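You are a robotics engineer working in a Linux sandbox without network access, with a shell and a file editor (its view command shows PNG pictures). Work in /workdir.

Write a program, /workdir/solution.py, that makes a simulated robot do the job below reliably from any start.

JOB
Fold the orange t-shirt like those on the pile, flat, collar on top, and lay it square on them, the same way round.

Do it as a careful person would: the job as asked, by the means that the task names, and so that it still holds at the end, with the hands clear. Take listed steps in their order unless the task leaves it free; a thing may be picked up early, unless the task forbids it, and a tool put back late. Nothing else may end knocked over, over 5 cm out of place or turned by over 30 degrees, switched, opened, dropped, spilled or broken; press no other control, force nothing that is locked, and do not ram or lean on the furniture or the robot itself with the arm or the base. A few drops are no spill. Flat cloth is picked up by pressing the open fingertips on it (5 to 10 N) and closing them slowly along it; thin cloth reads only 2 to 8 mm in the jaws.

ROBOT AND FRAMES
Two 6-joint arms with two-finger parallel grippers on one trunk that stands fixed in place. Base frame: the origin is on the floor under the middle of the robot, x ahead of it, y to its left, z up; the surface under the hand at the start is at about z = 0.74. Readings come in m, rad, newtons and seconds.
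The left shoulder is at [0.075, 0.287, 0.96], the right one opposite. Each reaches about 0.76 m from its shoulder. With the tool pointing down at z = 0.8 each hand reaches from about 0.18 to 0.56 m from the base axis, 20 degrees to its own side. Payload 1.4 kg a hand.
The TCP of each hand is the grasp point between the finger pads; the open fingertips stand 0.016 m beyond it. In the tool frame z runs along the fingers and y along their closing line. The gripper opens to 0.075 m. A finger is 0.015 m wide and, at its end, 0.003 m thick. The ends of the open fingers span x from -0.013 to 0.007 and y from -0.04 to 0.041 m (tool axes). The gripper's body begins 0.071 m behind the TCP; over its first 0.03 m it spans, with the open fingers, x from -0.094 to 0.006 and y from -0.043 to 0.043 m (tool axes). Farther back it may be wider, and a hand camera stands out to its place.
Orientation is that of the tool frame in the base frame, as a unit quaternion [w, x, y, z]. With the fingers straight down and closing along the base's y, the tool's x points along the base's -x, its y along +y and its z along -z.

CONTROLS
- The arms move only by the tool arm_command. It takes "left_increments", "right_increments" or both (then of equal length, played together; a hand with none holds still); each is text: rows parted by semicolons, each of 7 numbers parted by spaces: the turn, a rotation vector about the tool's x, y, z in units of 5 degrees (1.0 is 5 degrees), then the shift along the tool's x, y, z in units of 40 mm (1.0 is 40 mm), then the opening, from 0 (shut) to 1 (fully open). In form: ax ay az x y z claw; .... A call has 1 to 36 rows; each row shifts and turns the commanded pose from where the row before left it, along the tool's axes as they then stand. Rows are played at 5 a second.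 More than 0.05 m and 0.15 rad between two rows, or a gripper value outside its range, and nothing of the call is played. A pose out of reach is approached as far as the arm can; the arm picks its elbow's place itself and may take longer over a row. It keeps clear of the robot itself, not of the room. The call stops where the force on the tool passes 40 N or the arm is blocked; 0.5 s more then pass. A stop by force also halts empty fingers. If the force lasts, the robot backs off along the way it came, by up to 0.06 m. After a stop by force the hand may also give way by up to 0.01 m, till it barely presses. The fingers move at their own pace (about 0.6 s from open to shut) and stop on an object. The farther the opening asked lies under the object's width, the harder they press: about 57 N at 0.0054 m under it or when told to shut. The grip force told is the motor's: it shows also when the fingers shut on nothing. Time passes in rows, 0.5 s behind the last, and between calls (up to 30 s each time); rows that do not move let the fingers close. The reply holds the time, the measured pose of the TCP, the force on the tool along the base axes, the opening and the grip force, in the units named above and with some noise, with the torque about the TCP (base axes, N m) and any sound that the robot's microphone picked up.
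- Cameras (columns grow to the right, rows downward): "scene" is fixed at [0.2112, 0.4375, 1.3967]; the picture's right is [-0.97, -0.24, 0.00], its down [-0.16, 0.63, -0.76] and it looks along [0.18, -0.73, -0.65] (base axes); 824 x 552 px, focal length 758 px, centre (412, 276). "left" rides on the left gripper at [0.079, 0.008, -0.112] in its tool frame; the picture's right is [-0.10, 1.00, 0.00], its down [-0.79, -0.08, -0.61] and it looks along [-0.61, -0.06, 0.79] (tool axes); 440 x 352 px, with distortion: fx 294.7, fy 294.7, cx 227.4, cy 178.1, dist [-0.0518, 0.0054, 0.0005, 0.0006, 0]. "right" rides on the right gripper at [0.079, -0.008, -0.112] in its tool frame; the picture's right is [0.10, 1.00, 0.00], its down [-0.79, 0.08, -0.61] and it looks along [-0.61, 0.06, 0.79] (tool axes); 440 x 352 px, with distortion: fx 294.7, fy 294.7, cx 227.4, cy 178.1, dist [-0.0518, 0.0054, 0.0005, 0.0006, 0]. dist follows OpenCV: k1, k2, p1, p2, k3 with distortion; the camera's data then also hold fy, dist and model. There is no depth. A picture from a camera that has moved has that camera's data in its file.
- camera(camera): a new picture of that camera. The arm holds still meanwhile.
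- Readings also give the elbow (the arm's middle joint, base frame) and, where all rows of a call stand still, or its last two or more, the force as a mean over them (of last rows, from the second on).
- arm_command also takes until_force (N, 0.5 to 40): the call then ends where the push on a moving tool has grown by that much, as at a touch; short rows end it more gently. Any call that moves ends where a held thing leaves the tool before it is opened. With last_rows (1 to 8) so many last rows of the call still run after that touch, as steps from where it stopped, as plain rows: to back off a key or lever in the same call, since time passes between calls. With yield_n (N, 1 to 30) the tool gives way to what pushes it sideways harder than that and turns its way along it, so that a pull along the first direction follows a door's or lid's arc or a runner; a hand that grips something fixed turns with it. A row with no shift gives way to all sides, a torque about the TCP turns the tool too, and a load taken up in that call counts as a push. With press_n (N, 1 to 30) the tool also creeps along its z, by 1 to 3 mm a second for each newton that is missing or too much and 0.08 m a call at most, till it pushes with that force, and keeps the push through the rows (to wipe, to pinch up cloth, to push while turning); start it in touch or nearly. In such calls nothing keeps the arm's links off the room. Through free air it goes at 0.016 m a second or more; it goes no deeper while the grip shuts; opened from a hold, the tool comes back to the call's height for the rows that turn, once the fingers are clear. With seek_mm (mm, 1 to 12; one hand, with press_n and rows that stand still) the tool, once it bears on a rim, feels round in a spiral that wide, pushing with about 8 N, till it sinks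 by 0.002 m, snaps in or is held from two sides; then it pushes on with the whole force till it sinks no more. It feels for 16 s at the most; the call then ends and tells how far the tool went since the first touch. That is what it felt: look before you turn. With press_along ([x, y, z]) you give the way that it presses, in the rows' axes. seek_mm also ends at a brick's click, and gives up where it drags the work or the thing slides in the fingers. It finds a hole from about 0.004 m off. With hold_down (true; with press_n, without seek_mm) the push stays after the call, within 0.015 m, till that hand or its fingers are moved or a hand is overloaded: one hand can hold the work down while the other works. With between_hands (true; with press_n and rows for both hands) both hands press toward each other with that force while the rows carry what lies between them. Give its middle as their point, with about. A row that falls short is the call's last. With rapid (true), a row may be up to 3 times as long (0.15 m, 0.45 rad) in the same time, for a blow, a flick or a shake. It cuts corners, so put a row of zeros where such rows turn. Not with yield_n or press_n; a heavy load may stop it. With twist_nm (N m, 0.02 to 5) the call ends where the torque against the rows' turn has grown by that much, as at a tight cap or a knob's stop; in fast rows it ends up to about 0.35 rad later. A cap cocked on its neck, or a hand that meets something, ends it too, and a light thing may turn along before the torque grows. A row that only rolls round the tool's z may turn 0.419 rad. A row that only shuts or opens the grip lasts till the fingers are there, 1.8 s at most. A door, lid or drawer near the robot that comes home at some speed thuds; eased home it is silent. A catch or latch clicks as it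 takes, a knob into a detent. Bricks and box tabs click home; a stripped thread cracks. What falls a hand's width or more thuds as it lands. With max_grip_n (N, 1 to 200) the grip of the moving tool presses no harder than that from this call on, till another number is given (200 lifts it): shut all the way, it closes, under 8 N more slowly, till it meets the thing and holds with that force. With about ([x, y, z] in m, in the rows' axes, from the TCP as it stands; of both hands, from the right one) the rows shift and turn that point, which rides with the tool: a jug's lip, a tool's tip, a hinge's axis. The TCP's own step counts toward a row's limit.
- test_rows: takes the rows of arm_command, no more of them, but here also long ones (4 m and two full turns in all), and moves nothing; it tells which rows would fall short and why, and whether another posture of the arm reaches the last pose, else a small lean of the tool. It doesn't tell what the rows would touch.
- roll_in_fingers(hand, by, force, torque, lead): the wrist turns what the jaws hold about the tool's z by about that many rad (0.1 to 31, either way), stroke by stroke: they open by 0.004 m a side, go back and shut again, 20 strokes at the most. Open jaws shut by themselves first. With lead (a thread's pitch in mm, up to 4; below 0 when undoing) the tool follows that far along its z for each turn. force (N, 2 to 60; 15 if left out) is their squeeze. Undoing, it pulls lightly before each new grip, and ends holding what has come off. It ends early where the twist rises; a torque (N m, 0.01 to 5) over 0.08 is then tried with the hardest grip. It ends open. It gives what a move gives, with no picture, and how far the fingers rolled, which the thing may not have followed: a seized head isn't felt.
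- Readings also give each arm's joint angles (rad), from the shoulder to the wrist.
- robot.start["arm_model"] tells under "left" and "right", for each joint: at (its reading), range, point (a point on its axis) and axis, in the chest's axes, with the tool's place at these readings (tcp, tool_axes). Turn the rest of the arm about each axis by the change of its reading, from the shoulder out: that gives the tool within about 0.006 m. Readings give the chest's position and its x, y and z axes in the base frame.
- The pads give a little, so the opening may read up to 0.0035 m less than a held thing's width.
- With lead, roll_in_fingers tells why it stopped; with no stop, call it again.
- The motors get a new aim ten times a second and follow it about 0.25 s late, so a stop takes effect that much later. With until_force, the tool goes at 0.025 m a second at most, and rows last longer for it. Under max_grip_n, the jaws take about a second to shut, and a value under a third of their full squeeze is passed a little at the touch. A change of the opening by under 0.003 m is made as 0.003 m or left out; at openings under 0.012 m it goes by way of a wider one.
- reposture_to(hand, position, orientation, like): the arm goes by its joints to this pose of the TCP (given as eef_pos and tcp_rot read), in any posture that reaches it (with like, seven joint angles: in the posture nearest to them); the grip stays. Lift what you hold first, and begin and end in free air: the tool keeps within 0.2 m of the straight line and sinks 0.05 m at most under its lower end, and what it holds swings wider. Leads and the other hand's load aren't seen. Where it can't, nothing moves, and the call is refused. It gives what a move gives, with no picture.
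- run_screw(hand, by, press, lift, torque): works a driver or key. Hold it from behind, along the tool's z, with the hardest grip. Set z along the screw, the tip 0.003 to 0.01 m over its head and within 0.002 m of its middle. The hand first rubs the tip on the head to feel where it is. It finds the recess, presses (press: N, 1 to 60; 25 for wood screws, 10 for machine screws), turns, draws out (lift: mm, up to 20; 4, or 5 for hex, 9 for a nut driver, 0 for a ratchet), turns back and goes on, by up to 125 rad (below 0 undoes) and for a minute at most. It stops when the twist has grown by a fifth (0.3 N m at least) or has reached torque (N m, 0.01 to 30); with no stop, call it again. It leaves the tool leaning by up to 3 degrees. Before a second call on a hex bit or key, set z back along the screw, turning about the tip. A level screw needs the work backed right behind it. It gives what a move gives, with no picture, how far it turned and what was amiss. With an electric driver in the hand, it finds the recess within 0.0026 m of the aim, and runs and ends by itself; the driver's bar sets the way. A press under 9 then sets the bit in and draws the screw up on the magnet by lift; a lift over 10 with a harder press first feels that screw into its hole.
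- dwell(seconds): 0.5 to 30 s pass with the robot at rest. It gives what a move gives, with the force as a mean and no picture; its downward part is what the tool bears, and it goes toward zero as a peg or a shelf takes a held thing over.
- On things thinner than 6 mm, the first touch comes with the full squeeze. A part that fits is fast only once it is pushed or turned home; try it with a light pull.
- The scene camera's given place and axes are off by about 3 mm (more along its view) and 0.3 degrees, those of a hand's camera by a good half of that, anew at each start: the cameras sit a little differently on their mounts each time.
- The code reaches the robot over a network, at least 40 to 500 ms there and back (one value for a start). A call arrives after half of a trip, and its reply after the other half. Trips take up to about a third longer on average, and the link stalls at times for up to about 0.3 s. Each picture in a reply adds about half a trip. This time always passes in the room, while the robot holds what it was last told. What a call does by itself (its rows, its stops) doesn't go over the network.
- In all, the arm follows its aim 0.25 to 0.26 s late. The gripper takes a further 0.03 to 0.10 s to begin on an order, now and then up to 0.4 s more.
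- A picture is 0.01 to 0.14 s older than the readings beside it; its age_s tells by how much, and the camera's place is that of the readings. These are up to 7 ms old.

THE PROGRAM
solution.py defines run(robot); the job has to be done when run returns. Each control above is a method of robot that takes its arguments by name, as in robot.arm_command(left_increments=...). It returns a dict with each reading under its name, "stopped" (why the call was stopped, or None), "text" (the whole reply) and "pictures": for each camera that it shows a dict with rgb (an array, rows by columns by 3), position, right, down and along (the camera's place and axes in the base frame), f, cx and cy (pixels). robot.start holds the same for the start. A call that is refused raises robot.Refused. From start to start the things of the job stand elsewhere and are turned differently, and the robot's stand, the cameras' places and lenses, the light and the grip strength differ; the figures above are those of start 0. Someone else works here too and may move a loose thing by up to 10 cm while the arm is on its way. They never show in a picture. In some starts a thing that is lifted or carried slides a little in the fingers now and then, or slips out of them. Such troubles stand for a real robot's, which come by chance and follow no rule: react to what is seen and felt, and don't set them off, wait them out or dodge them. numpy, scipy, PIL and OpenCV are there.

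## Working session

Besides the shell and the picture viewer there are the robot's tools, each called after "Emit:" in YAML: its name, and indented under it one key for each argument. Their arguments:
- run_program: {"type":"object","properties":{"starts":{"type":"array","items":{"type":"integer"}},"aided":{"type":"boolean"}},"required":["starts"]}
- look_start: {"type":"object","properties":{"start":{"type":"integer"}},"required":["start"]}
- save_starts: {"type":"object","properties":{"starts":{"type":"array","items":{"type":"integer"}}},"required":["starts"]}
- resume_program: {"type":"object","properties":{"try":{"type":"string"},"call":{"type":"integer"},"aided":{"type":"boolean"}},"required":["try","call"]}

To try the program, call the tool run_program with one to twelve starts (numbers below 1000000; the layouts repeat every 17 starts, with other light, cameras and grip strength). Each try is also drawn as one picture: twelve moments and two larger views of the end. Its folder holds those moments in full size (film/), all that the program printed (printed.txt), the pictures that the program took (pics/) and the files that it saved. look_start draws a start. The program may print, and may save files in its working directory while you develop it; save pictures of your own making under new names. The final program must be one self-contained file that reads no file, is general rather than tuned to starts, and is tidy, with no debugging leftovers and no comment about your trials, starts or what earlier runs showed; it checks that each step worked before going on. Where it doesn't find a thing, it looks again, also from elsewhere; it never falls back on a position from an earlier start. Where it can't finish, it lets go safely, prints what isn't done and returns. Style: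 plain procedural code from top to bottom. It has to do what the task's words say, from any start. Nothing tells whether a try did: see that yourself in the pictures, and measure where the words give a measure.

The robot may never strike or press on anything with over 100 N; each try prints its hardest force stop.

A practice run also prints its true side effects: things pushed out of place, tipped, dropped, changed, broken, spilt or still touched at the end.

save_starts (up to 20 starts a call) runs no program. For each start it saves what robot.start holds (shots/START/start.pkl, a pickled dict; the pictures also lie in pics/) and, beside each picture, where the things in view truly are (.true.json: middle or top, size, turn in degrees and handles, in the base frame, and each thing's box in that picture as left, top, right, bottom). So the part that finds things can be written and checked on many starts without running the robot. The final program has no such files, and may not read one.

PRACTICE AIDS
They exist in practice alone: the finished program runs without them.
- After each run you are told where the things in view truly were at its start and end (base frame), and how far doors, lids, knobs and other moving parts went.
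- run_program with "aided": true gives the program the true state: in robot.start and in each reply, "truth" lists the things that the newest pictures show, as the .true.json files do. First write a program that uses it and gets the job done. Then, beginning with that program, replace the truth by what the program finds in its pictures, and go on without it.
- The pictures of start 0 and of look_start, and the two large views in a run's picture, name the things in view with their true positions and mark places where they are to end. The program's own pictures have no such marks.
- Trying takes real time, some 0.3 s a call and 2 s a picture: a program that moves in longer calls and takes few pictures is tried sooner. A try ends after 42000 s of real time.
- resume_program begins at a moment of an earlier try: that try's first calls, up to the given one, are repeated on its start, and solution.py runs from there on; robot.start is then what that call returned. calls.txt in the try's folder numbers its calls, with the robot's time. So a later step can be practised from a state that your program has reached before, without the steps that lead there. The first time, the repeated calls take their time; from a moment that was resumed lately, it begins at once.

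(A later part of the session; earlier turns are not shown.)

View /tmp/a.png

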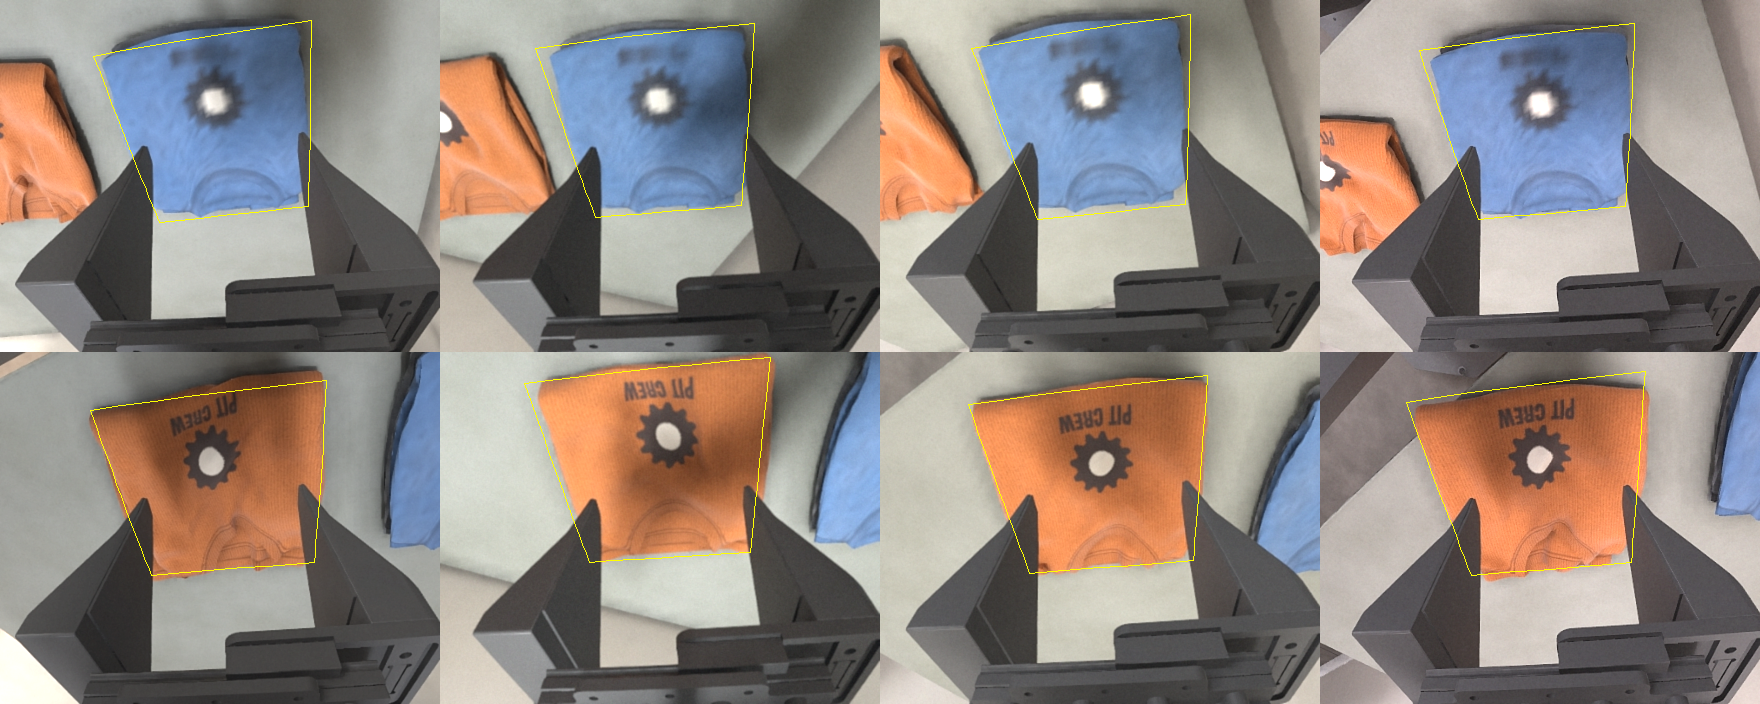

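View /tmp/b.png

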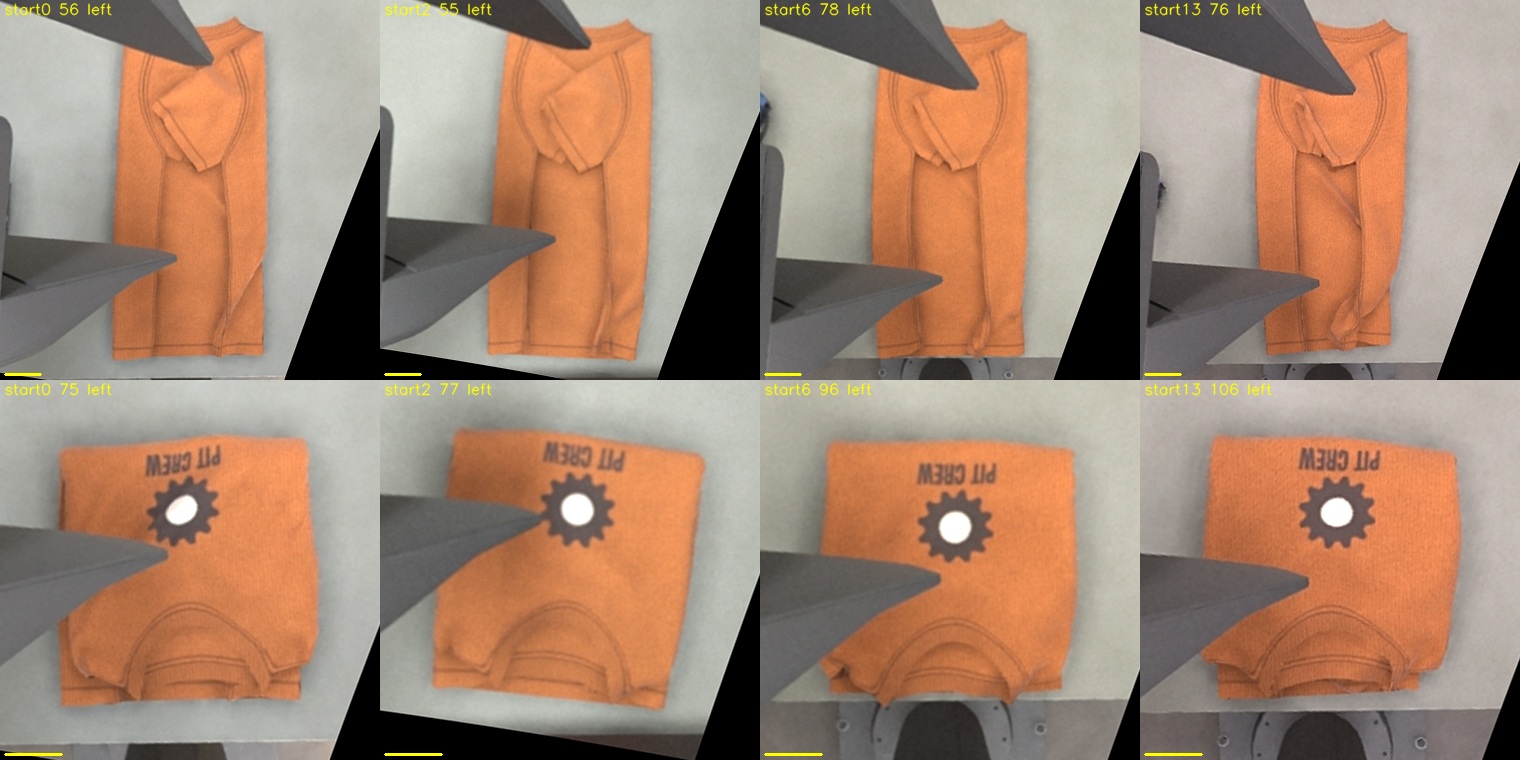

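```bash
cd /workdir/dev && wc -l src/*.py && cat mk.sh && cat src/a_arm.py
```

```text
  324 src/a_arm.py
  299 src/b_see.py
  108 src/c_cloth.py
  338 src/d_job.py
   64 src/dbg.py
 1133 total
#!/bin/sh
# mk.sh [experiment|-] [run call] : dev build; the state is that at the call's end (commands) with what was known before the next call
cd /workdir/dev/src; cat a_arm.py b_see.py c_cloth.py d_job.py dbg.py > /workdir/solution.py
if [ -n "$1" ] && [ "$1" != - ]; then cat "$1" >> /workdir/solution.py; fi
if [ -n "$2" ]; then python3 - "$2" "$3" >> /workdir/solution.py <<'P'
import sys,pickle,base64
S=pickle.load(open(f'/workdir/runs/{sys.argv[1]}/state.pkl','rb')); n=int(sys.argv[2])
a,b=S[n]; s={**(b or S['end']),**{k:a[k] for k in ('command','local','push')}}
print(f"RESUME=({n},{base64.b64encode(pickle.dumps(s))!r})")
P
fi
from contextlib import suppress

import cv2
import numpy as np
from scipy.interpolate import CubicHermiteSpline
from scipy.linalg import block_diag
from scipy.spatial.transform import Rotation

HANDS = ("left", "right")
SIDE = {"left": 1, "right": -1}
OTHER = {"left": "right", "right": "left"}
TABLE = 0.74
PILE_TOP = TABLE + 0.041
OPEN = 0.075
UP = np.array([0.0, 0.0, 1.0])

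state = {}


class Trouble(Exception):
    """A step has failed; the text tells what is not done."""


# ---------------------------------------------------------------- geometry

def turn(vector):
    return Rotation.from_rotvec(vector).as_matrix()


def heading(degrees):
    return np.array([np.cos(np.radians(degrees)), np.sin(np.radians(degrees)), 0.0])


def bearing(vector):
    return np.degrees(np.arctan2(vector[1], vector[0]))


def wrapped(angle):
    return (angle + np.pi) % (2 * np.pi) - np.pi


def unit(vector):
    return vector / (np.linalg.norm(vector, axis=-1, keepdims=True) + 1e-12)


def tool(yaw, tilt=0.0, toward=None):
    """Fingers down and closing across the heading yaw; their tips lean by tilt toward a heading."""
    axis = heading((yaw if toward is None else toward) - 90)
    return turn(np.radians(tilt) * axis) @ turn(np.radians(yaw) * UP) @ np.diag([-1.0, 1.0, -1.0])


def placed(outline, frame):
    """An outline's points on the table for a frame (x, y, yaw in rad, scale)."""
    c, s = np.cos(frame[2]), np.sin(frame[2])
    return frame[:2] + frame[3] * np.asarray(outline) @ np.array([[c, s], [-s, c]])


def within(points, frame):
    """Points on the table as along and across a frame."""
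    return placed(np.asarray(points)[..., :2] - frame[:2], np.array([0, 0, -frame[2], 1]))


def blend(a, b, share):
    return a @ turn(share * Rotation.from_matrix(a.T @ b).as_rotvec())


# ---------------------------------------------------------------- the arms' build

UPPER_ARM, FOREARM, FOREARM_BEND = 0.264, 0.2523, 0.2409
WRIST, HAND_LENGTH, HAND_OFFSET = 0.074, 0.1664, 0.0439
# Balls that stand for the hand: x, y, z (tool axes), radius, and the way that they follow the opening.
HAND_BALLS = np.array([[x, s * y, z, radius, s * follows] for s in (-1, 1) for x, y, z, radius, follows in (
    (0.003, 0.002, 0.011, 0.01, 0.5), (-0.002, 0.018, -0.02, 0.012, 0.5), (-0.062, 0.023, -0.057, 0.008, 0.5),
    (-0.004, 0.051, -0.053, 0.014, 0), (-0.085, 0.051, -0.068, 0.012, 0))]
    + [[-0.05, 0, -0.11, 0.028, 0], [-0.046, 0, -0.17, 0.036, 0], [0.089, 0, -0.125, 0.012, 0], [0.028, 0, -0.115, 0.013, 0]])
FINGERTIPS = [0, 5]
SAG = np.array([0, 0.01, 0, 0.025, 0, 0])
STAND_FRONT, STAND_TOP = 0.163, 0.864


def shoulder(hand):
    return np.array([0.06, 0.3 * SIDE[hand], 0.96])


def joints(hand, position, axes):
    """Joint angles for tool poses, and how far the elbow has to stretch."""
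    x, y, z = axes[..., 0], axes[..., 1], axes[..., 2]
    wrist = position - HAND_LENGTH * z - HAND_OFFSET * x - shoulder(hand)
    swing = np.arctan2(wrist[..., 1], wrist[..., 0])
    c, s = np.cos(swing), np.sin(swing)
    pitch = np.arctan2(-z[..., 2], z[..., 0] * c + z[..., 1] * s)
    yaw = np.arcsin(np.clip(z[..., 1] * c - z[..., 0] * s, -1, 1))
    back = np.stack([np.sin(pitch) * c, np.sin(pitch) * s, np.cos(pitch)], -1)
    roll = np.arctan2((y * back).sum(-1), -(x * back).sum(-1))
    out = np.hypot(wrist[..., 0], wrist[..., 1]) - 0.02 - WRIST * np.cos(pitch)
    high = wrist[..., 2] + WRIST * np.sin(pitch)
    stretch = np.hypot(out, high)
    span, rise = np.clip(stretch, 0.05, UPPER_ARM + FOREARM - 1e-6), np.arctan2(high, out)
    upper = rise + np.arccos(np.clip((UPPER_ARM ** 2 + span ** 2 - FOREARM ** 2) / (2 * UPPER_ARM * span), -1, 1))
    fore = rise - np.arccos(np.clip((FOREARM ** 2 + span ** 2 - UPPER_ARM ** 2) / (2 * FOREARM * span), -1, 1))
    fore = fore - FOREARM_BEND
    return np.stack([swing, np.pi / 2 - upper, upper - fore, pitch + fore, yaw, roll], -1), stretch


def links_of(hand, angles):
    """The places of shoulder, elbow and wrist, the way the wrist points, and the normal of the arm's plane."""
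    swing, lift, elbow, pitch = (angles[..., k, None] for k in range(4))
    out = np.cos(swing) * [1, 0, 0] + np.sin(swing) * [0, 1, 0]
    upper = np.pi / 2 - lift
    fore = upper - elbow
    ways = [np.cos(a) * out + np.sin(a) * UP for a in (upper, fore + FOREARM_BEND, fore - pitch)]
    root = shoulder(hand) + 0.02 * out
    bend = root + UPPER_ARM * ways[0]
    return root, bend, bend + FOREARM * ways[1], ways[2], np.cross(UP, out)


def tool_pose(hand, angles):
    """Tool poses for joint angles."""
    _, _, wrist, way, across = links_of(hand, angles)
    yaw, roll = angles[..., 4, None], angles[..., 5, None]
    back = np.cross(way, across)
    z = np.cos(yaw) * way + np.sin(yaw) * across
    x = -np.cos(roll) * back + np.sin(roll) * np.cross(back, z)
    return wrist + WRIST * way + HAND_LENGTH * z + HAND_OFFSET * x, np.stack([x, np.cross(z, x), z], -1)


def balls_of(hand, position, axes, gap):
    """Centres and radii of balls that fill the hand and the arm, for true poses, as the controller sees them."""
    angles = joints(hand, position - state["local"][hand], axes)[0] - state["offsets"][hand]
    position, axes = tool_pose(hand, angles)
    local = HAND_BALLS[:, :3] + np.multiply.outer(gap, HAND_BALLS[:, 4:] * [0, 1, 0])
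    root, bend, wrist, way, across = links_of(hand, angles)
    arm = [(wrist, 0.03), (wrist + WRIST * way + 0.063 * np.cross(way, across), 0.036), (bend, 0.07)]
    arm += [(bend + f * (wrist - bend), 0.045) for f in (0.25, 0.5, 0.75)]
    arm += [(bend + f * (root - bend), 0.045) for f in (0.25, 0.5)]
    centres = np.concatenate([position[..., None, :] + np.einsum("...ij,...kj->...ki", axes, local),
                              np.stack([centre for centre, _ in arm], -2)], -2)
    return centres, np.r_[HAND_BALLS[:, 3], [radius for _, radius in arm]]


def overlaps(a, b):
    """By how many metres each pair from two sets of balls is closer than it should be."""
    apart = np.linalg.norm(a[0][..., :, None, :] - b[0][..., None, :, :], axis=-1)
    return (0.018 + a[1][:, None] + b[1] - apart).reshape(*apart.shape[:-2], -1)


def shifted(hand, position, axes, offsets):
    """The pose that results when the joints stand off by these angles."""
    angles = joints(hand, position, axes)[0]
    (p0, r0), (p1, r1) = tool_pose(hand, angles), tool_pose(hand, angles + offsets)
    return position + p1 - p0, r1 @ np.swapaxes(r0, -1, -2) @ axes


def strains(hand, position, axes, gap):
    """By how many metres true poses overstep the arm's reach, its joints' ends, the stand, the table and the pile."""
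    angles, stretch = joints(hand, position - state["local"][hand], axes)
    angles = angles - state["offsets"][hand]
    centres, radii = balls = balls_of(hand, position, axes, gap)
    front, top = centres[..., 0] - STAND_FRONT - 0.004, centres[..., 2] - STAND_TOP - 0.009
    stand = np.where((front > 0) & (top > 0), np.hypot(front, top), np.maximum(front, top))
    table = np.delete(TABLE - 0.004 + radii - centres[..., 2], FINGERTIPS, -1)
    if "pile" in state:
        beyond = np.abs(within(centres[..., :len(HAND_BALLS), :], state["pile"]["frame"])) - state["pile"]["outline"][2]
        beyond = np.concatenate([beyond, centres[..., :len(HAND_BALLS), 2:] - PILE_TOP], -1)
        clear = np.linalg.norm(np.maximum(beyond, 0), axis=-1) + np.minimum(beyond.max(-1), 0)
        table = np.concatenate([table, HAND_BALLS[:, 3] - 0.004 - clear], -1)
    reach = np.stack([0.19 - stretch, stretch - 0.508, 0.2 * (-1.2 - angles[..., 1])], -1)
    return np.concatenate([reach, 0.2 * (np.abs(angles[..., 3:]) - [1.5, 1.45, 2.0]), radii - stand, table], -1), balls


def tcp_for(tip, axes, gap=0.0):
    """The TCP that puts the middle between the fingertips over tip, their lowest corner at its height."""
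    lever = axes @ np.array([-0.003, 0, 0.016])
    lever[..., 2] -= 0.01 * np.abs(axes[..., 2, 0]) + (gap / 2 + 0.002) * np.abs(axes[..., 2, 1])
    return tip - lever


def tip_of(pose):
    return pose[0] - tcp_for(np.zeros(3), pose[1], pose[2])


def plan(goals, weights=None, smooth=1.0):
    """Poses for each hand's list of (tip, axes, gap) goals, turned no more than reach and room call for.

    A hand's weights tell how much a turn about the vertical, the tool's x and the tool's y is shunned.
    """
    hands, count = list(goals), max(len(path) for path in goals.values())
    tips, wanted, gaps = ({hand: np.array([path[min(k, len(path) - 1)][part] for k in range(count)])
                           for hand, path in goals.items()} for part in range(3))
    size = 3 * len(hands)

    def poses_of(turns):
        poses = {}
        for k, hand in enumerate(hands):
            yaw, lean, tilt = (turn((turns[..., 3 * k + i, None] * axis).reshape(-1, 3)).reshape(*turns.shape[:-1], 3, 3)
                               for i, axis in enumerate((UP, [1, 0, 0], [0, 1, 0])))
            axes = yaw @ wanted[hand] @ lean @ tilt
            poses[hand] = tcp_for(tips[hand], axes, gaps[hand]), axes, gaps[hand]
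        return poses

    def faults_of(turns):
        faults, balls = zip(*[strains(hand, *pose) for hand, pose in poses_of(turns).items()])
        return np.concatenate(faults + ((overlaps(*balls),) if len(balls) == 2 else ()), -1)

    prior = np.kron(np.eye(count), np.diag(np.ravel([(weights or {}).get(hand, (1, 1, 1)) for hand in hands]) ** 2))
    steps = np.kron(np.diff(np.eye(count), axis=0), np.eye(size))
    prior = prior + smooth ** 2 * steps.T @ steps
    turns = np.zeros((count, size))
    for round_ in range(45):
        faults = faults_of(turns + 1e-4 * np.eye(size + 1, size, -1)[:, None])
        softness = 0.0012 + 0.01 * 0.85 ** round_
        costs = 0.15 * np.logaddexp(0, faults / softness)
        slopes = (costs[1:] - costs[0]) / 1e-4
        normal = prior + block_diag(*np.einsum("ink,jnk->nij", slopes, slopes))
        step = -np.linalg.solve(normal, prior @ turns.ravel() + np.einsum("ink,nk->ni", slopes, costs[0]).ravel())
        turns += 0.6 * step.reshape(count, size) / max(1, np.abs(step).max() / 0.25)
    worst = faults_of(turns).max(-1)
    if worst.max() > 0.004:
        raise Trouble("out of reach: " + ", ".join(f"{hand} hand at {tips[hand][worst.argmax()].round(2)}" for hand in hands))
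    return {hand: list(zip(*poses)) for hand, poses in poses_of(turns).items()}


def pose_near(hand, tip, axes, gap=0.0):
    return plan({hand: [(tip, axes, gap)]})[hand][0]


# ---------------------------------------------------------------- moving

def read_pose(hand):
    w, x, y, z = state["reply"][hand + "_tcp_rot"]
    return np.array(state["reply"][hand + "_eef_pos"]), Rotation.from_quat([x, y, z, w]).as_matrix()


def gap_of(hand):
    return state["reply"][hand + "_finger_gap"]


def true_pose(hand):
    position, axes = shifted(hand, *read_pose(hand), state["offsets"][hand])
    return position + state["local"][hand], axes, gap_of(hand)


def to_command(hand, pose):
    position, axes = shifted(hand, pose[0] - state["local"][hand], pose[1], -state["offsets"][hand])
    return position + state["push"][hand], axes, pose[2]


def aim_of(hand):
    """The true pose that the hand was last sent to."""
    position, axes, gap = state["command"][hand]
    position, axes = shifted(hand, position - state["push"][hand], axes, state["offsets"][hand])
    return position + state["local"][hand], axes, gap


def rows_between(a, b, step):
    angle = Rotation.from_matrix(a[1].T @ b[1]).magnitude()
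    return max(1, int(np.ceil(max(np.linalg.norm(b[0] - a[0]) / step, angle / 0.145) - 0.02)))


def move(paths, step=0.04):
    """Lead the hands through their lists of true poses (TCP, axes, gap), in step with each other."""
    length = max(len(path) for path in paths.values())
    poses = {hand: [state["command"][hand]] for hand in paths}
    for k in range(length):
        goals = {hand: to_command(hand, path[min(k, len(path) - 1)]) for hand, path in paths.items()}
        count = max(rows_between(poses[hand][-1], goals[hand], step) for hand in paths)
        for hand, b in goals.items():
            a = poses[hand][-1]
            poses[hand] += [(a[0] + (b[0] - a[0]) * f, blend(a[1], b[1], f), a[2] + (b[2] - a[2]) * f)
                            for f in np.arange(1, count + 1) / count]
    for first in range(0, len(next(iter(poses.values()))) - 1, 36):
        rows = {}
        for hand in paths:
            part = poses[hand][first:first + 37]
            rows[hand + "_increments"] = ";".join(row_text(a, b) for a, b in zip(part, part[1:]))
            state["command"][hand] = part[-1]
        reply = state["reply"] = state["robot"].arm_command(**rows)
        short = max(np.linalg.norm(read_pose(hand)[0] - state["command"][hand][0]) for hand in paths)
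        if reply["stopped"] or ("out of reach" in reply["text"] and short > 0.02):
            for hand in paths:
                state["command"][hand] = (*read_pose(hand), state["command"][hand][2])
            raise Trouble(f"the arm fell short of its way ({reply['stopped'] or 'out of reach'})")


def row_text(a, b):
    angles = np.degrees(Rotation.from_matrix(a[1].T @ b[1]).as_rotvec()) / 5
    shift = a[1].T @ (b[0] - a[0]) / 0.04
    return " ".join(f"{value:.5f}" for value in (*angles, *shift, np.clip(b[2] / OPEN, 0, 1)))


def travel(goals):
    """Take empty hands to these poses by evenly turning joints, keeping them off the table."""
    paths = {}
    for hand, goal in goals.items():
        state["local"][hand], state["push"][hand] = np.zeros(3), np.zeros(3)
        start = aim_of(hand)
        a, b = joints(hand, *start[:2])[0], joints(hand, *goal[:2])[0]
        positions, axes = tool_pose(hand, a + (b - a) * np.linspace(0, 1, 121)[1:-1, None])
        lowest = min(start[0][2], goal[0][2], 0.9)
        paths[hand] = [start] + [(np.maximum(p, [-1, -1, lowest]), r, goal[2]) for p, r in zip(positions, axes)] + [goal]
    keep = [0]
    for k in range(1, 120):
        if any(rows_between(path[keep[-1]], path[k + 1], 0.045) > 1 for path in paths.values()):
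            keep.append(k)
    move({hand: [path[k] for k in keep[1:] + [120]] for hand, path in paths.items()}, 0.048)


def parked(hand):
    return np.array([0.3, 0.45 * SIDE[hand], 0.95]), tool(20 * SIDE[hand], 15), OPEN


def park(hands=HANDS):
    away = [hand for hand in hands if np.linalg.norm(aim_of(hand)[0] - parked(hand)[0]) > 0.03]
    if away:
        travel({hand: parked(hand) for hand in away})


def begin(robot):
    state.update(robot=robot, reply=robot.start, offsets={}, local={}, push={}, command={})
    for hand in HANDS:
        state["offsets"][hand] = SAG.copy()
        state["local"][hand], state["push"][hand] = np.zeros(3), np.zeros(3)
        state["command"][hand] = (*read_pose(hand), min(gap_of(hand), OPEN))
```

```bash
cd /workdir/dev && cat src/b_see.py
```

```text
# ---------------------------------------------------------------- seeing

# Half the outline of a t-shirt that lies flat: along it from the hem, and across from its middle.
HALF_SHIRT = [(0, 0.1825), (0.296, 0.1825), (0.279, 0.22), (0.378, 0.281), (0.387, 0.275), (0.455, 0.153),
              (0.487, 0.07), (0.499, 0.057), (0.487, 0.03), (0.484, 0)]
SHIRT = np.array([(a, -b) for a, b in HALF_SHIRT] + HALF_SHIRT[-2::-1])[::-1]
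CLOTH = TABLE + 0.003
GRID = np.stack(np.meshgrid(np.arange(0, 1.001, 0.01), np.arange(-0.8, 0.801, 0.01), indexing="ij"), -1)


def orthonormal(matrix):
    u, _, v = np.linalg.svd(matrix)
    return u @ v


def project(view, points, pose):
    local = (points - pose[0]) @ pose[1]
    depth = np.maximum(local[..., 2], 1e-3)
    x, y = local[..., 0] / depth, local[..., 1] / depth
    k1, k2, p1, p2, k3 = view["dist"]
    r = np.minimum(x * x + y * y, 2.5)
    radial = 1 + k1 * r + k2 * r ** 2 + k3 * r ** 3
    x, y = x * radial + 2 * p1 * x * y + p2 * (r + 2 * x * x), y * radial + p1 * (r + 2 * y * y) + 2 * p2 * x * y
    return np.stack([x, y], -1) * view["lens"].diagonal()[:2] + view["lens"][:2, 2]


def rays(view, pixels):
    flat = cv2.undistortPoints(pixels.astype(float).reshape(-1, 1, 2), view["lens"], view["dist"]).reshape(-1, 2)
    return np.c_[flat, np.ones(len(flat))]


def on_plane(directions, pose, height):
    """Where rays of a camera meet a level plane, and how far off that is."""
    directions = directions @ pose[1].T
    distance = (height - pose[0][2]) / np.minimum(directions[:, 2], -0.05)
    return (pose[0] + distance[:, None] * directions)[:, :2], distance


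def make_view(name, picture):
    """A picture with its lens, its camera's place as read, and the pixels that the own gripper or the stand hides."""
    axes = orthonormal(np.array([picture["right"], picture["down"], picture["along"]]).T)
    view = {"name": name, "rgb": picture["rgb"], "pose": (np.array(picture["position"]), axes),
            "lens": np.array([[picture["f"], 0, picture["cx"]], [0, picture.get("fy", picture["f"]), picture["cy"]],
                              [0, 0, 1.0]]),
            "dist": np.array(picture.get("dist", np.zeros(5)), float)}
    hidden = np.zeros(view["rgb"].shape[:2], np.uint8)
    if name in HANDS:
        position, axes = view["hand"] = read_pose(name)
        half = gap_of(name) / 2
        parts = [[[0.008, s * (half - 0.001), 0.018], [0.008, s * (half + 0.004), 0.018],
                  [-0.013, s * (half - 0.001), 0.018], [0.008, s * (half + 0.029), -0.066],
                  [0.008, s * (half - 0.001), -0.07], [-0.06, s * (half - 0.001), -0.06]] for s in (-1, 1)]
        parts.append([[x, y, z] for x in (0.008, -0.094) for y in (-0.062, 0.062) for z in (-0.064, -0.09)])
        for part in parts:
            corners = project(view, position + np.array(part) @ axes.T, view["pose"])
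            cv2.fillConvexPoly(hidden, cv2.convexHull(corners.astype(np.int32)), 1)
        hidden = cv2.dilate(hidden, np.ones((13, 13), np.uint8))
    hidden[:3], hidden[-3:], hidden[:, :3], hidden[:, -3:] = 1, 1, 1, 1
    pixels = np.indices(hidden.shape)[::-1, ::4, ::4]
    stand = on_plane(rays(view, pixels.reshape(2, -1).T), camera_pose(view), STAND_TOP)[0][:, 0] < STAND_FRONT + 0.004
    stand = cv2.resize(stand.reshape(pixels.shape[1:]).astype(np.uint8), hidden.shape[::-1])
    view["hidden"] = (hidden | stand) > 0
    return view


def take_view(name):
    return make_view(name, state["robot"].camera(camera=name)["pictures"][name])


def camera_pose(view, offsets=None, error=np.zeros(6)):
    """The camera's true place and axes; error turns and shifts it further, about the TCP for a hand."""
    position, axes = view["pose"]
    pivot, rotation, shift = position, turn(error[:3]), error[3:]
    if "hand" in view:
        pivot = view["hand"][0]
        place, tool_axes = shifted(view["name"], *view["hand"], (offsets or state["offsets"])[view["name"]])
        rotation, shift = rotation @ tool_axes @ view["hand"][1].T, shift + place - pivot
    return pivot + shift + rotation @ (position - pivot), rotation @ axes


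def balanced(rgb):
    """Red, green and blue of a picture, scaled so that its grey parts are neutral."""
    smooth = cv2.GaussianBlur(rgb, (0, 0), 0.9) + 4.0
    sample = smooth[::4, ::4].reshape(-1, 3)
    sample = np.vstack([sample / sample[:, 1:2], np.ones(3)])
    grey = sample[(np.abs(np.log(sample[:, 0])) < 0.24) & (np.abs(np.log(sample[:, 0] / sample[:, 2])) < 0.45)]
    return np.moveaxis(smooth / np.median(grey, 0), -1, 0)


def orange(rgb):
    red, green, blue_ = balanced(rgb)
    return (red > 1.24 * green) & (red > 1.36 * blue_)


def blue(rgb):
    red, _, blue_ = balanced(rgb)
    return (blue_ > 1.32 * red) & (blue_ > 35)


def pixels_of(view, points):
    """The rows and columns at which a view has these points, and whether it shows them."""
    pose = camera_pose(view)
    pixels = np.clip(project(view, points, pose), 0, np.array(view["hidden"].shape[::-1]) - 1).astype(int)
    where = pixels[..., 1], pixels[..., 0]
    return where, ~view["hidden"][where] & (unit(points - pose[0]) @ pose[1][:, 2] > 0.6)


def votes_for(views, colour, height):
    """For each centimetre of the table: 1 where the views show the colour, -1 where they do not, 0 where none sees."""
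    points = np.concatenate([GRID, np.full((*GRID.shape[:2], 1), height)], -1)
    found, seen = np.zeros(GRID.shape[:2]), np.zeros(GRID.shape[:2])
    for view in views:
        where, shown = pixels_of(view, points)
        found, seen = found + (shown & colour(view["rgb"])[where]), seen + shown
    return (2 * found - seen) / np.maximum(seen, 1)


def search(votes, outline, yaws):
    """The frame, with one of these yaws, at which the outline gathers most votes, and their area in square metres."""
    best = []
    for yaw in np.radians(yaws):
        stamp = np.zeros((121, 121))
        corners = placed(outline, np.array([60, 60, yaw, 100]))
        cv2.fillPoly(stamp, [np.round(corners[:, ::-1]).astype(np.int32)], 1)
        score = cv2.filter2D(votes, -1, stamp, borderType=cv2.BORDER_CONSTANT)
        at = np.unravel_index(score.argmax(), score.shape)
        best.append((score[at] * 1e-4, *GRID[at], yaw))
    area, *frame = max(best)
    return np.r_[frame, 1], area


def edges_of(view, mask, every=4):
    """Rays to points on the mask's outline that nothing hides, and rays to a step farther along it."""
    mask = cv2.morphologyEx(mask.astype(np.uint8), cv2.MORPH_OPEN, np.ones((3, 3), np.uint8))
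    lines = [c[:, 0] for c in cv2.findContours(mask, cv2.RETR_EXTERNAL, cv2.CHAIN_APPROX_NONE)[0]
             if cv2.contourArea(c) > 150]
    if not lines:
        return np.zeros((0, 3)), np.zeros((0, 3))
    pixels = np.vstack(lines)
    along = unit(np.vstack([np.roll(line, -4, 0) - np.roll(line, 4, 0) for line in lines]))
    chosen = np.flatnonzero(~view["hidden"][pixels[:, 1], pixels[:, 0]])[::every]
    if not len(chosen):
        return np.zeros((0, 3)), np.zeros((0, 3))
    return rays(view, pixels[chosen] + 0.5), rays(view, pixels[chosen] + 0.5 + along[chosen])


def nearest_sides(points, along, outline):
    """For edge points, the nearest side of the outline that runs their way, and the distance to it."""
    sides = np.roll(outline, -1, 0) - outline
    offsets = points[:, None] - outline
    share = np.clip((offsets * sides).sum(-1) / (sides * sides).sum(-1), 0, 1)
    distance = np.linalg.norm(offsets - share[..., None] * sides, axis=-1) + 0.2 * (along @ unit(sides).T > -0.75)
    return distance.argmin(1), distance.min(1)


def fit_edges(edge_sets, model, spread, height=CLOTH, reach=0.04):
    """Fit parameters, with these prior spreads about zero, so that the edges lie on an outline.

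    model(x) gives the cameras' poses and the outline. Returns x and each edge point's distance from the outline.
    """
    x = np.zeros(len(spread))
    for tolerance in np.r_[np.geomspace(reach, 0.002, 8), 0.002, 0.002]:
        poses, outline = model(x)
        matches = []
        for (first, second), pose in zip(edge_sets, poses):
            points, distance = on_plane(first, pose, height)
            side, miss = nearest_sides(points, unit(on_plane(second, pose, height)[0] - points), outline)
            matches.append((side, miss, 1 / (1 + (miss / tolerance) ** 2) / (0.003 + 0.012 * distance)))

        def residuals(values):
            poses, outline = model(values)
            normals = unit(np.roll(outline, -1, 0) - outline) @ np.array([[0, -1], [1, 0]])
            parts = [((on_plane(edges[0], pose, height)[0] - outline[side]) * normals[side]).sum(1) * weight
                     for edges, pose, (side, _, weight) in zip(edge_sets, poses, matches)]
            return np.concatenate(parts + [values / spread])

        now = residuals(x)
        slopes = np.stack([(residuals(x + 1e-5 * e) - now) / 1e-5 for e in np.eye(len(x))], 1)
        x = x - np.linalg.lstsq(slopes, now, rcond=None)[0]
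    return x, [miss for _, miss, _ in matches]


def look_pose(hand, target, others=()):
    """A pose from which the hand's camera looks down on target from as high and as straight as it can.

    It keeps clear of the other hand at the poses given.
    """
    mount = orthonormal(np.array([[-0.1 * SIDE[hand], 1, 0], [-0.79, -0.08 * SIDE[hand], -0.61],
                                  [-0.61, -0.06 * SIDE[hand], 0.79]]).T)
    yaw, height, back, aside = (a.ravel() for a in np.meshgrid(
        np.radians(np.arange(-150, 151, 15)), np.arange(1.25, 0.99, -0.03), np.arange(-0.1, 0.51 if others else 0.21, 0.05),
        np.arange(-0.18, 0.19, 0.06)))
    ahead = np.c_[np.cos(yaw), np.sin(yaw), 0 * yaw]
    camera = np.r_[target[:2], 0] + height[:, None] * UP - back[:, None] * ahead + aside[:, None] * np.cross(UP, ahead)
    along = unit(np.r_[target[:2], TABLE] + 0.16 * (height - TABLE)[:, None] * ahead - camera)
    down = unit(ahead - along * (ahead * along).sum(1, keepdims=True))
    axes = np.stack([np.cross(down, along), down, along], -1) @ mount.T
    places = camera - axes @ np.array([0.079, 0.008 * SIDE[hand], -0.112])
    angles = joints(hand, places, axes)[0]
    faults, (centres, radii) = strains(hand, places, axes, OPEN)
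    good = (faults < -0.004).all(1) & (np.abs(angles[:, 3:]) < [1.42, 1.4, 1.93]).all(1)
    good &= (places[:, 0] > 0.2) & (places[:, 2] > 0.88)
    for pose in others:
        good[good] = overlaps((centres[good], radii), balls_of(OTHER[hand], *pose)).max(-1) < -0.02
    if not good.any():
        raise Trouble(f"the {hand} hand cannot look at {np.round(target, 2)}")
    best = np.where(good, height - 2 * (back ** 2 + aside ** 2) - 0.011 * np.abs(yaw), -9).argmax()
    return places[best], axes[best], OPEN


def look_at(hand, target):
    travel({hand: look_pose(hand, target)})
    return take_view(hand)


def look_with_both(target):
    """A picture from high above with each hand's camera."""
    views = []
    for hand in HANDS:
        park([OTHER[hand]])
        views.append(look_at(hand, target))
    park()
    return views


def share_on(misses, tolerance=0.006):
    return float(np.mean(np.r_[np.concatenate(misses), 1] < tolerance))


def calibrate(views, frame):
    """Refine the flat shirt's frame, and learn from it how far the joints stand off their readings."""
    edge_sets = [edges_of(view, orange(view["rgb"]), 5) for view in views]
    spread = [0.05, 0.05, 0.2, 0.01] + 2 * [0.01, 0.007, 0.012, 0.04, 0.04, 0.05]
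    for view in views:
        spread += [0.006] * 3 + [0.002 if "hand" in view else 0.003] * 3

    def offsets_of(x):
        return {"left": SAG + x[4:10], "right": SAG + x[10:16]}

    def model(x):
        poses = [camera_pose(view, offsets_of(x), error) for view, error in zip(views, x[16:].reshape(-1, 6))]
        return poses, placed(SHIRT, frame + x[:4])

    x, misses = fit_edges(edge_sets, model, np.array(spread))
    return frame + x[:4], offsets_of(x), misses


def flat_outline(shape):
    return SHIRT


def strip_outline(shape):
    """The shirt with its sides folded in: shape holds changes of its half widths and of its ends."""
    sides = [[(end, s * (0.107 + widths[0])), (0.24, s * (0.107 + widths[1])), (0.474 + shape[8], s * (0.107 + widths[2]))]
             for s, widths, end in ((1, shape[:3], shape[6]), (-1, shape[3:6], shape[7]))]
    neck = [(along + shape[8], across) for along, across in HALF_SHIRT[6:]]
    return np.array(sides[0] + neck + [(a, -b) for a, b in neck[-2::-1]] + sides[1][::-1])


def half_outline(shape):
    """The shirt with its left side folded in."""
    return np.vstack([strip_outline(shape)[:3], SHIRT[6:]])


def folded_outline(shape):
    """A folded shirt about its middle, the collar ahead: shape holds changes of length, width and taper."""
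    length, width, taper = 0.117 + shape[0] / 2, 0.104 + shape[1] / 2, shape[2] / 2
    half = [(-length, width - taper), (0, width), (length, width)]
    return np.array(half + [(a, -b) for a, b in half[::-1]])


# For each form of the shirt: its outline, the spreads of its shape values and the height of its edges.
FORMS = {"flat": (flat_outline, [], CLOTH),
         "half": (half_outline, [0.015] * 6 + [0.005, 0.005, 0.004], TABLE + 0.005),
         "strip": (strip_outline, [0.015] * 6 + [0.01] * 3, TABLE + 0.006),
         "folded": (folded_outline, [0.02, 0.02, 0.01], TABLE + 0.012)}


def fit_form(views, form, frame, colour=orange, raised=0.0):
    """Refine a form's frame and shape from the colour's edges in the views."""
    outline_of, spread, height = FORMS[form]
    edge_sets = [edges_of(view, colour(view["rgb"]), 4) for view in views]
    first = 3 + len(spread)
    spread = [0.03, 0.03, 0.15] + spread + ([0.005] * 3 + [0.002] * 3) * len(views)

    def model(x):
        poses = [camera_pose(view, error=error) for view, error in zip(views, x[first:].reshape(-1, 6))]
        return poses, placed(outline_of(x[3:first]), frame + np.r_[x[:3], 0])

    x, misses = fit_edges(edge_sets, model, np.array(spread), height + raised, 0.03)
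    found = {"form": form, "frame": frame + np.r_[x[:3], 0], "outline": outline_of(x[3:first]), "match": share_on(misses)}
    (note if colour is orange else log)("fit", form, found["frame"][:2], round(np.degrees(found["frame"][2]), 1), x[3:first].round(3), round(found["match"], 2))  #D
    return found


def search_form(votes, form, yaws):
    outline_of, spread, _ = FORMS[form]
    return search(votes, outline_of(np.zeros(len(spread))), yaws)
```

```bash
cd /workdir/dev && cat src/c_cloth.py
```

```text
# ---------------------------------------------------------------- handling cloth

def plan_pinches(wishes, gap, weights=(1, 8, 0.7)):
    """Pinches of edges for (spot, inward heading) wishes: one finger stands on spot, the other one closes toward it.

    The hand leans outward, so that the outer finger runs on the table and gets under the edge.
    """
    goals = {}
    for hand, (spot, inward) in wishes.items():
        easy = 0.6 * bearing(spot - shoulder(hand)[:2])
        axes = tool(easy + (inward - easy) % 180 - 90, 5, inward)
        goals[hand] = [(np.r_[spot, TABLE + height] - heading(inward) * opening / 2, axes, opening)
                       for height, opening in ((0.04, gap), (-0.005, gap), (-0.005, 0.0))]
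    grasps = {}
    for hand, poses in plan(goals, dict.fromkeys(goals, weights), 20).items():
        spot, inward = wishes[hand]
        axes = poses[1][1]
        across = unit(axes[:, 1] * [1, 1, 0]) * np.sign(axes[:, 1] @ heading(inward))
        grasps[hand] = {"spot": np.array(spot), "axes": axes, "across": across, "gap": gap}
        log("   pinch", hand, np.round(spot, 3), "change", round(bearing(across) - inward), "lean", np.degrees(axes[2, 1]).round(), "tilt", np.degrees(np.arcsin(axes[2, 0])).round())  #D
    return grasps


def pinch_pose(grasp, height, gap=None):
    gap = grasp["gap"] if gap is None else gap
    tip = np.r_[grasp["spot"], height] - grasp["across"] * gap / 2
    return tcp_for(tip, grasp["axes"], gap), grasp["axes"], gap


def goal_over(grasp, height):
    return tip_of(pinch_pose(grasp, TABLE + height)), grasp["axes"], grasp["gap"]


def poses_for(goals, weights=None):
    return {hand: path[0] for hand, path in plan({hand: [goal] for hand, goal in goals.items()}, weights).items()}


def hover(grasp, height=0.026):
    return [pinch_pose(grasp, TABLE + height)] * 2


def make_up_lag(hand):
    state["push"][hand] = state["command"][hand][0] - read_pose(hand)[0]


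def settle(hand, shirt, spread=0.02):
    """Close over an edge of the shirt, see by how much the hand is off the place where it is thought to be."""
    view = take_view(hand)
    edges, height = edges_of(view, orange(view["rgb"]), 3), FORMS[shirt["form"]][2]
    near = np.linalg.norm(on_plane(edges[0], camera_pose(view), height)[0] - true_pose(hand)[0][:2], axis=1) < 0.11
    edges, outline = (edges[0][near], edges[1][near]), placed(shirt["outline"], shirt["frame"])
    error, misses = fit_edges([edges], lambda x: ([camera_pose(view, error=x)], outline),
                              np.array([0.008] * 3 + [spread, spread, 0.0005]), height, 0.025)
    note("settle", hand, (error[3:5] * 1000).round(), round(share_on(misses), 2), len(misses[0]))  #D
    if len(misses[0]) < 25 or share_on(misses) < 0.4 or np.linalg.norm(error[3:]) > 0.028:
        raise Trouble(f"the shirt's edge is not under the {hand} hand")
    state["local"][hand] = error[3:]


def pinch(grasps, press=0.007):
    """From hovering, press the open fingertips on the table, and shut them with the inner one staying where it is."""
    feeling = dict(grasps)
    for hand in grasps:
        make_up_lag(hand)
    move({hand: [pinch_pose(grasp, TABLE + z) for z in (0.012, 0.003, -0.004)] for hand, grasp in feeling.items()})
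    for depth in (0.004, 0.009, 0.014, 0.019):
        for hand in list(feeling):
            height = tip_of(true_pose(hand))[2] - TABLE
            log("   touch", hand, round(height * 1000, 1), depth)  #D
            if height + depth > 0.004:
                state["local"][hand][2] += 0.001 - height
                state["push"][hand][2] = np.clip(state["push"][hand][2], -0.004, 0)
                del feeling[hand]
        if not feeling:
            break
        move({hand: [pinch_pose(grasp, TABLE - depth - 0.005)] for hand, grasp in feeling.items()})
    move({hand: [pinch_pose(grasp, TABLE - press, gap) for gap in np.r_[np.linspace(grasp["gap"], 0, 8), 0]]
          for hand, grasp in grasps.items()})
    for hand in grasps:
        state["push"][hand] = np.zeros(3)
    check_hold(grasps)


def check_hold(hands):
    for hand in hands:
        if gap_of(hand) < 0.0007:
            raise Trouble(f"the {hand} hand has no hold of the shirt")


def brush_off(tip, axes, onward):
    """Goals that let go at tip and stroke the pinched bit of cloth flat on the way out."""
    return [(tip + onward * far + UP * high, axes, 0.014)
            for far, high in ((0, 0), (0, 0), (0.015, 0.002), (0.03, 0.005), (0.036, 0.03), (0.036, 0.07))]


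def let_go():
    """Open the hands where they are, raise those that are low, and take them aside."""
    for hand in HANDS:
        position, axes, gap = aim_of(hand)
        if position[2] < 0.9:
            gap = max(gap, 0.03)
            clear = np.maximum(tip_of((position, axes, gap)) + 0.09 * UP, [0.24, -1, 0])
            with suppress(Trouble):
                move({hand: [(position, axes, gap)] * 3 + [(position + 0.025 * UP, axes, gap)]})
            with suppress(Trouble):
                move(plan({hand: [(clear, axes, gap)]}))
    park()
```

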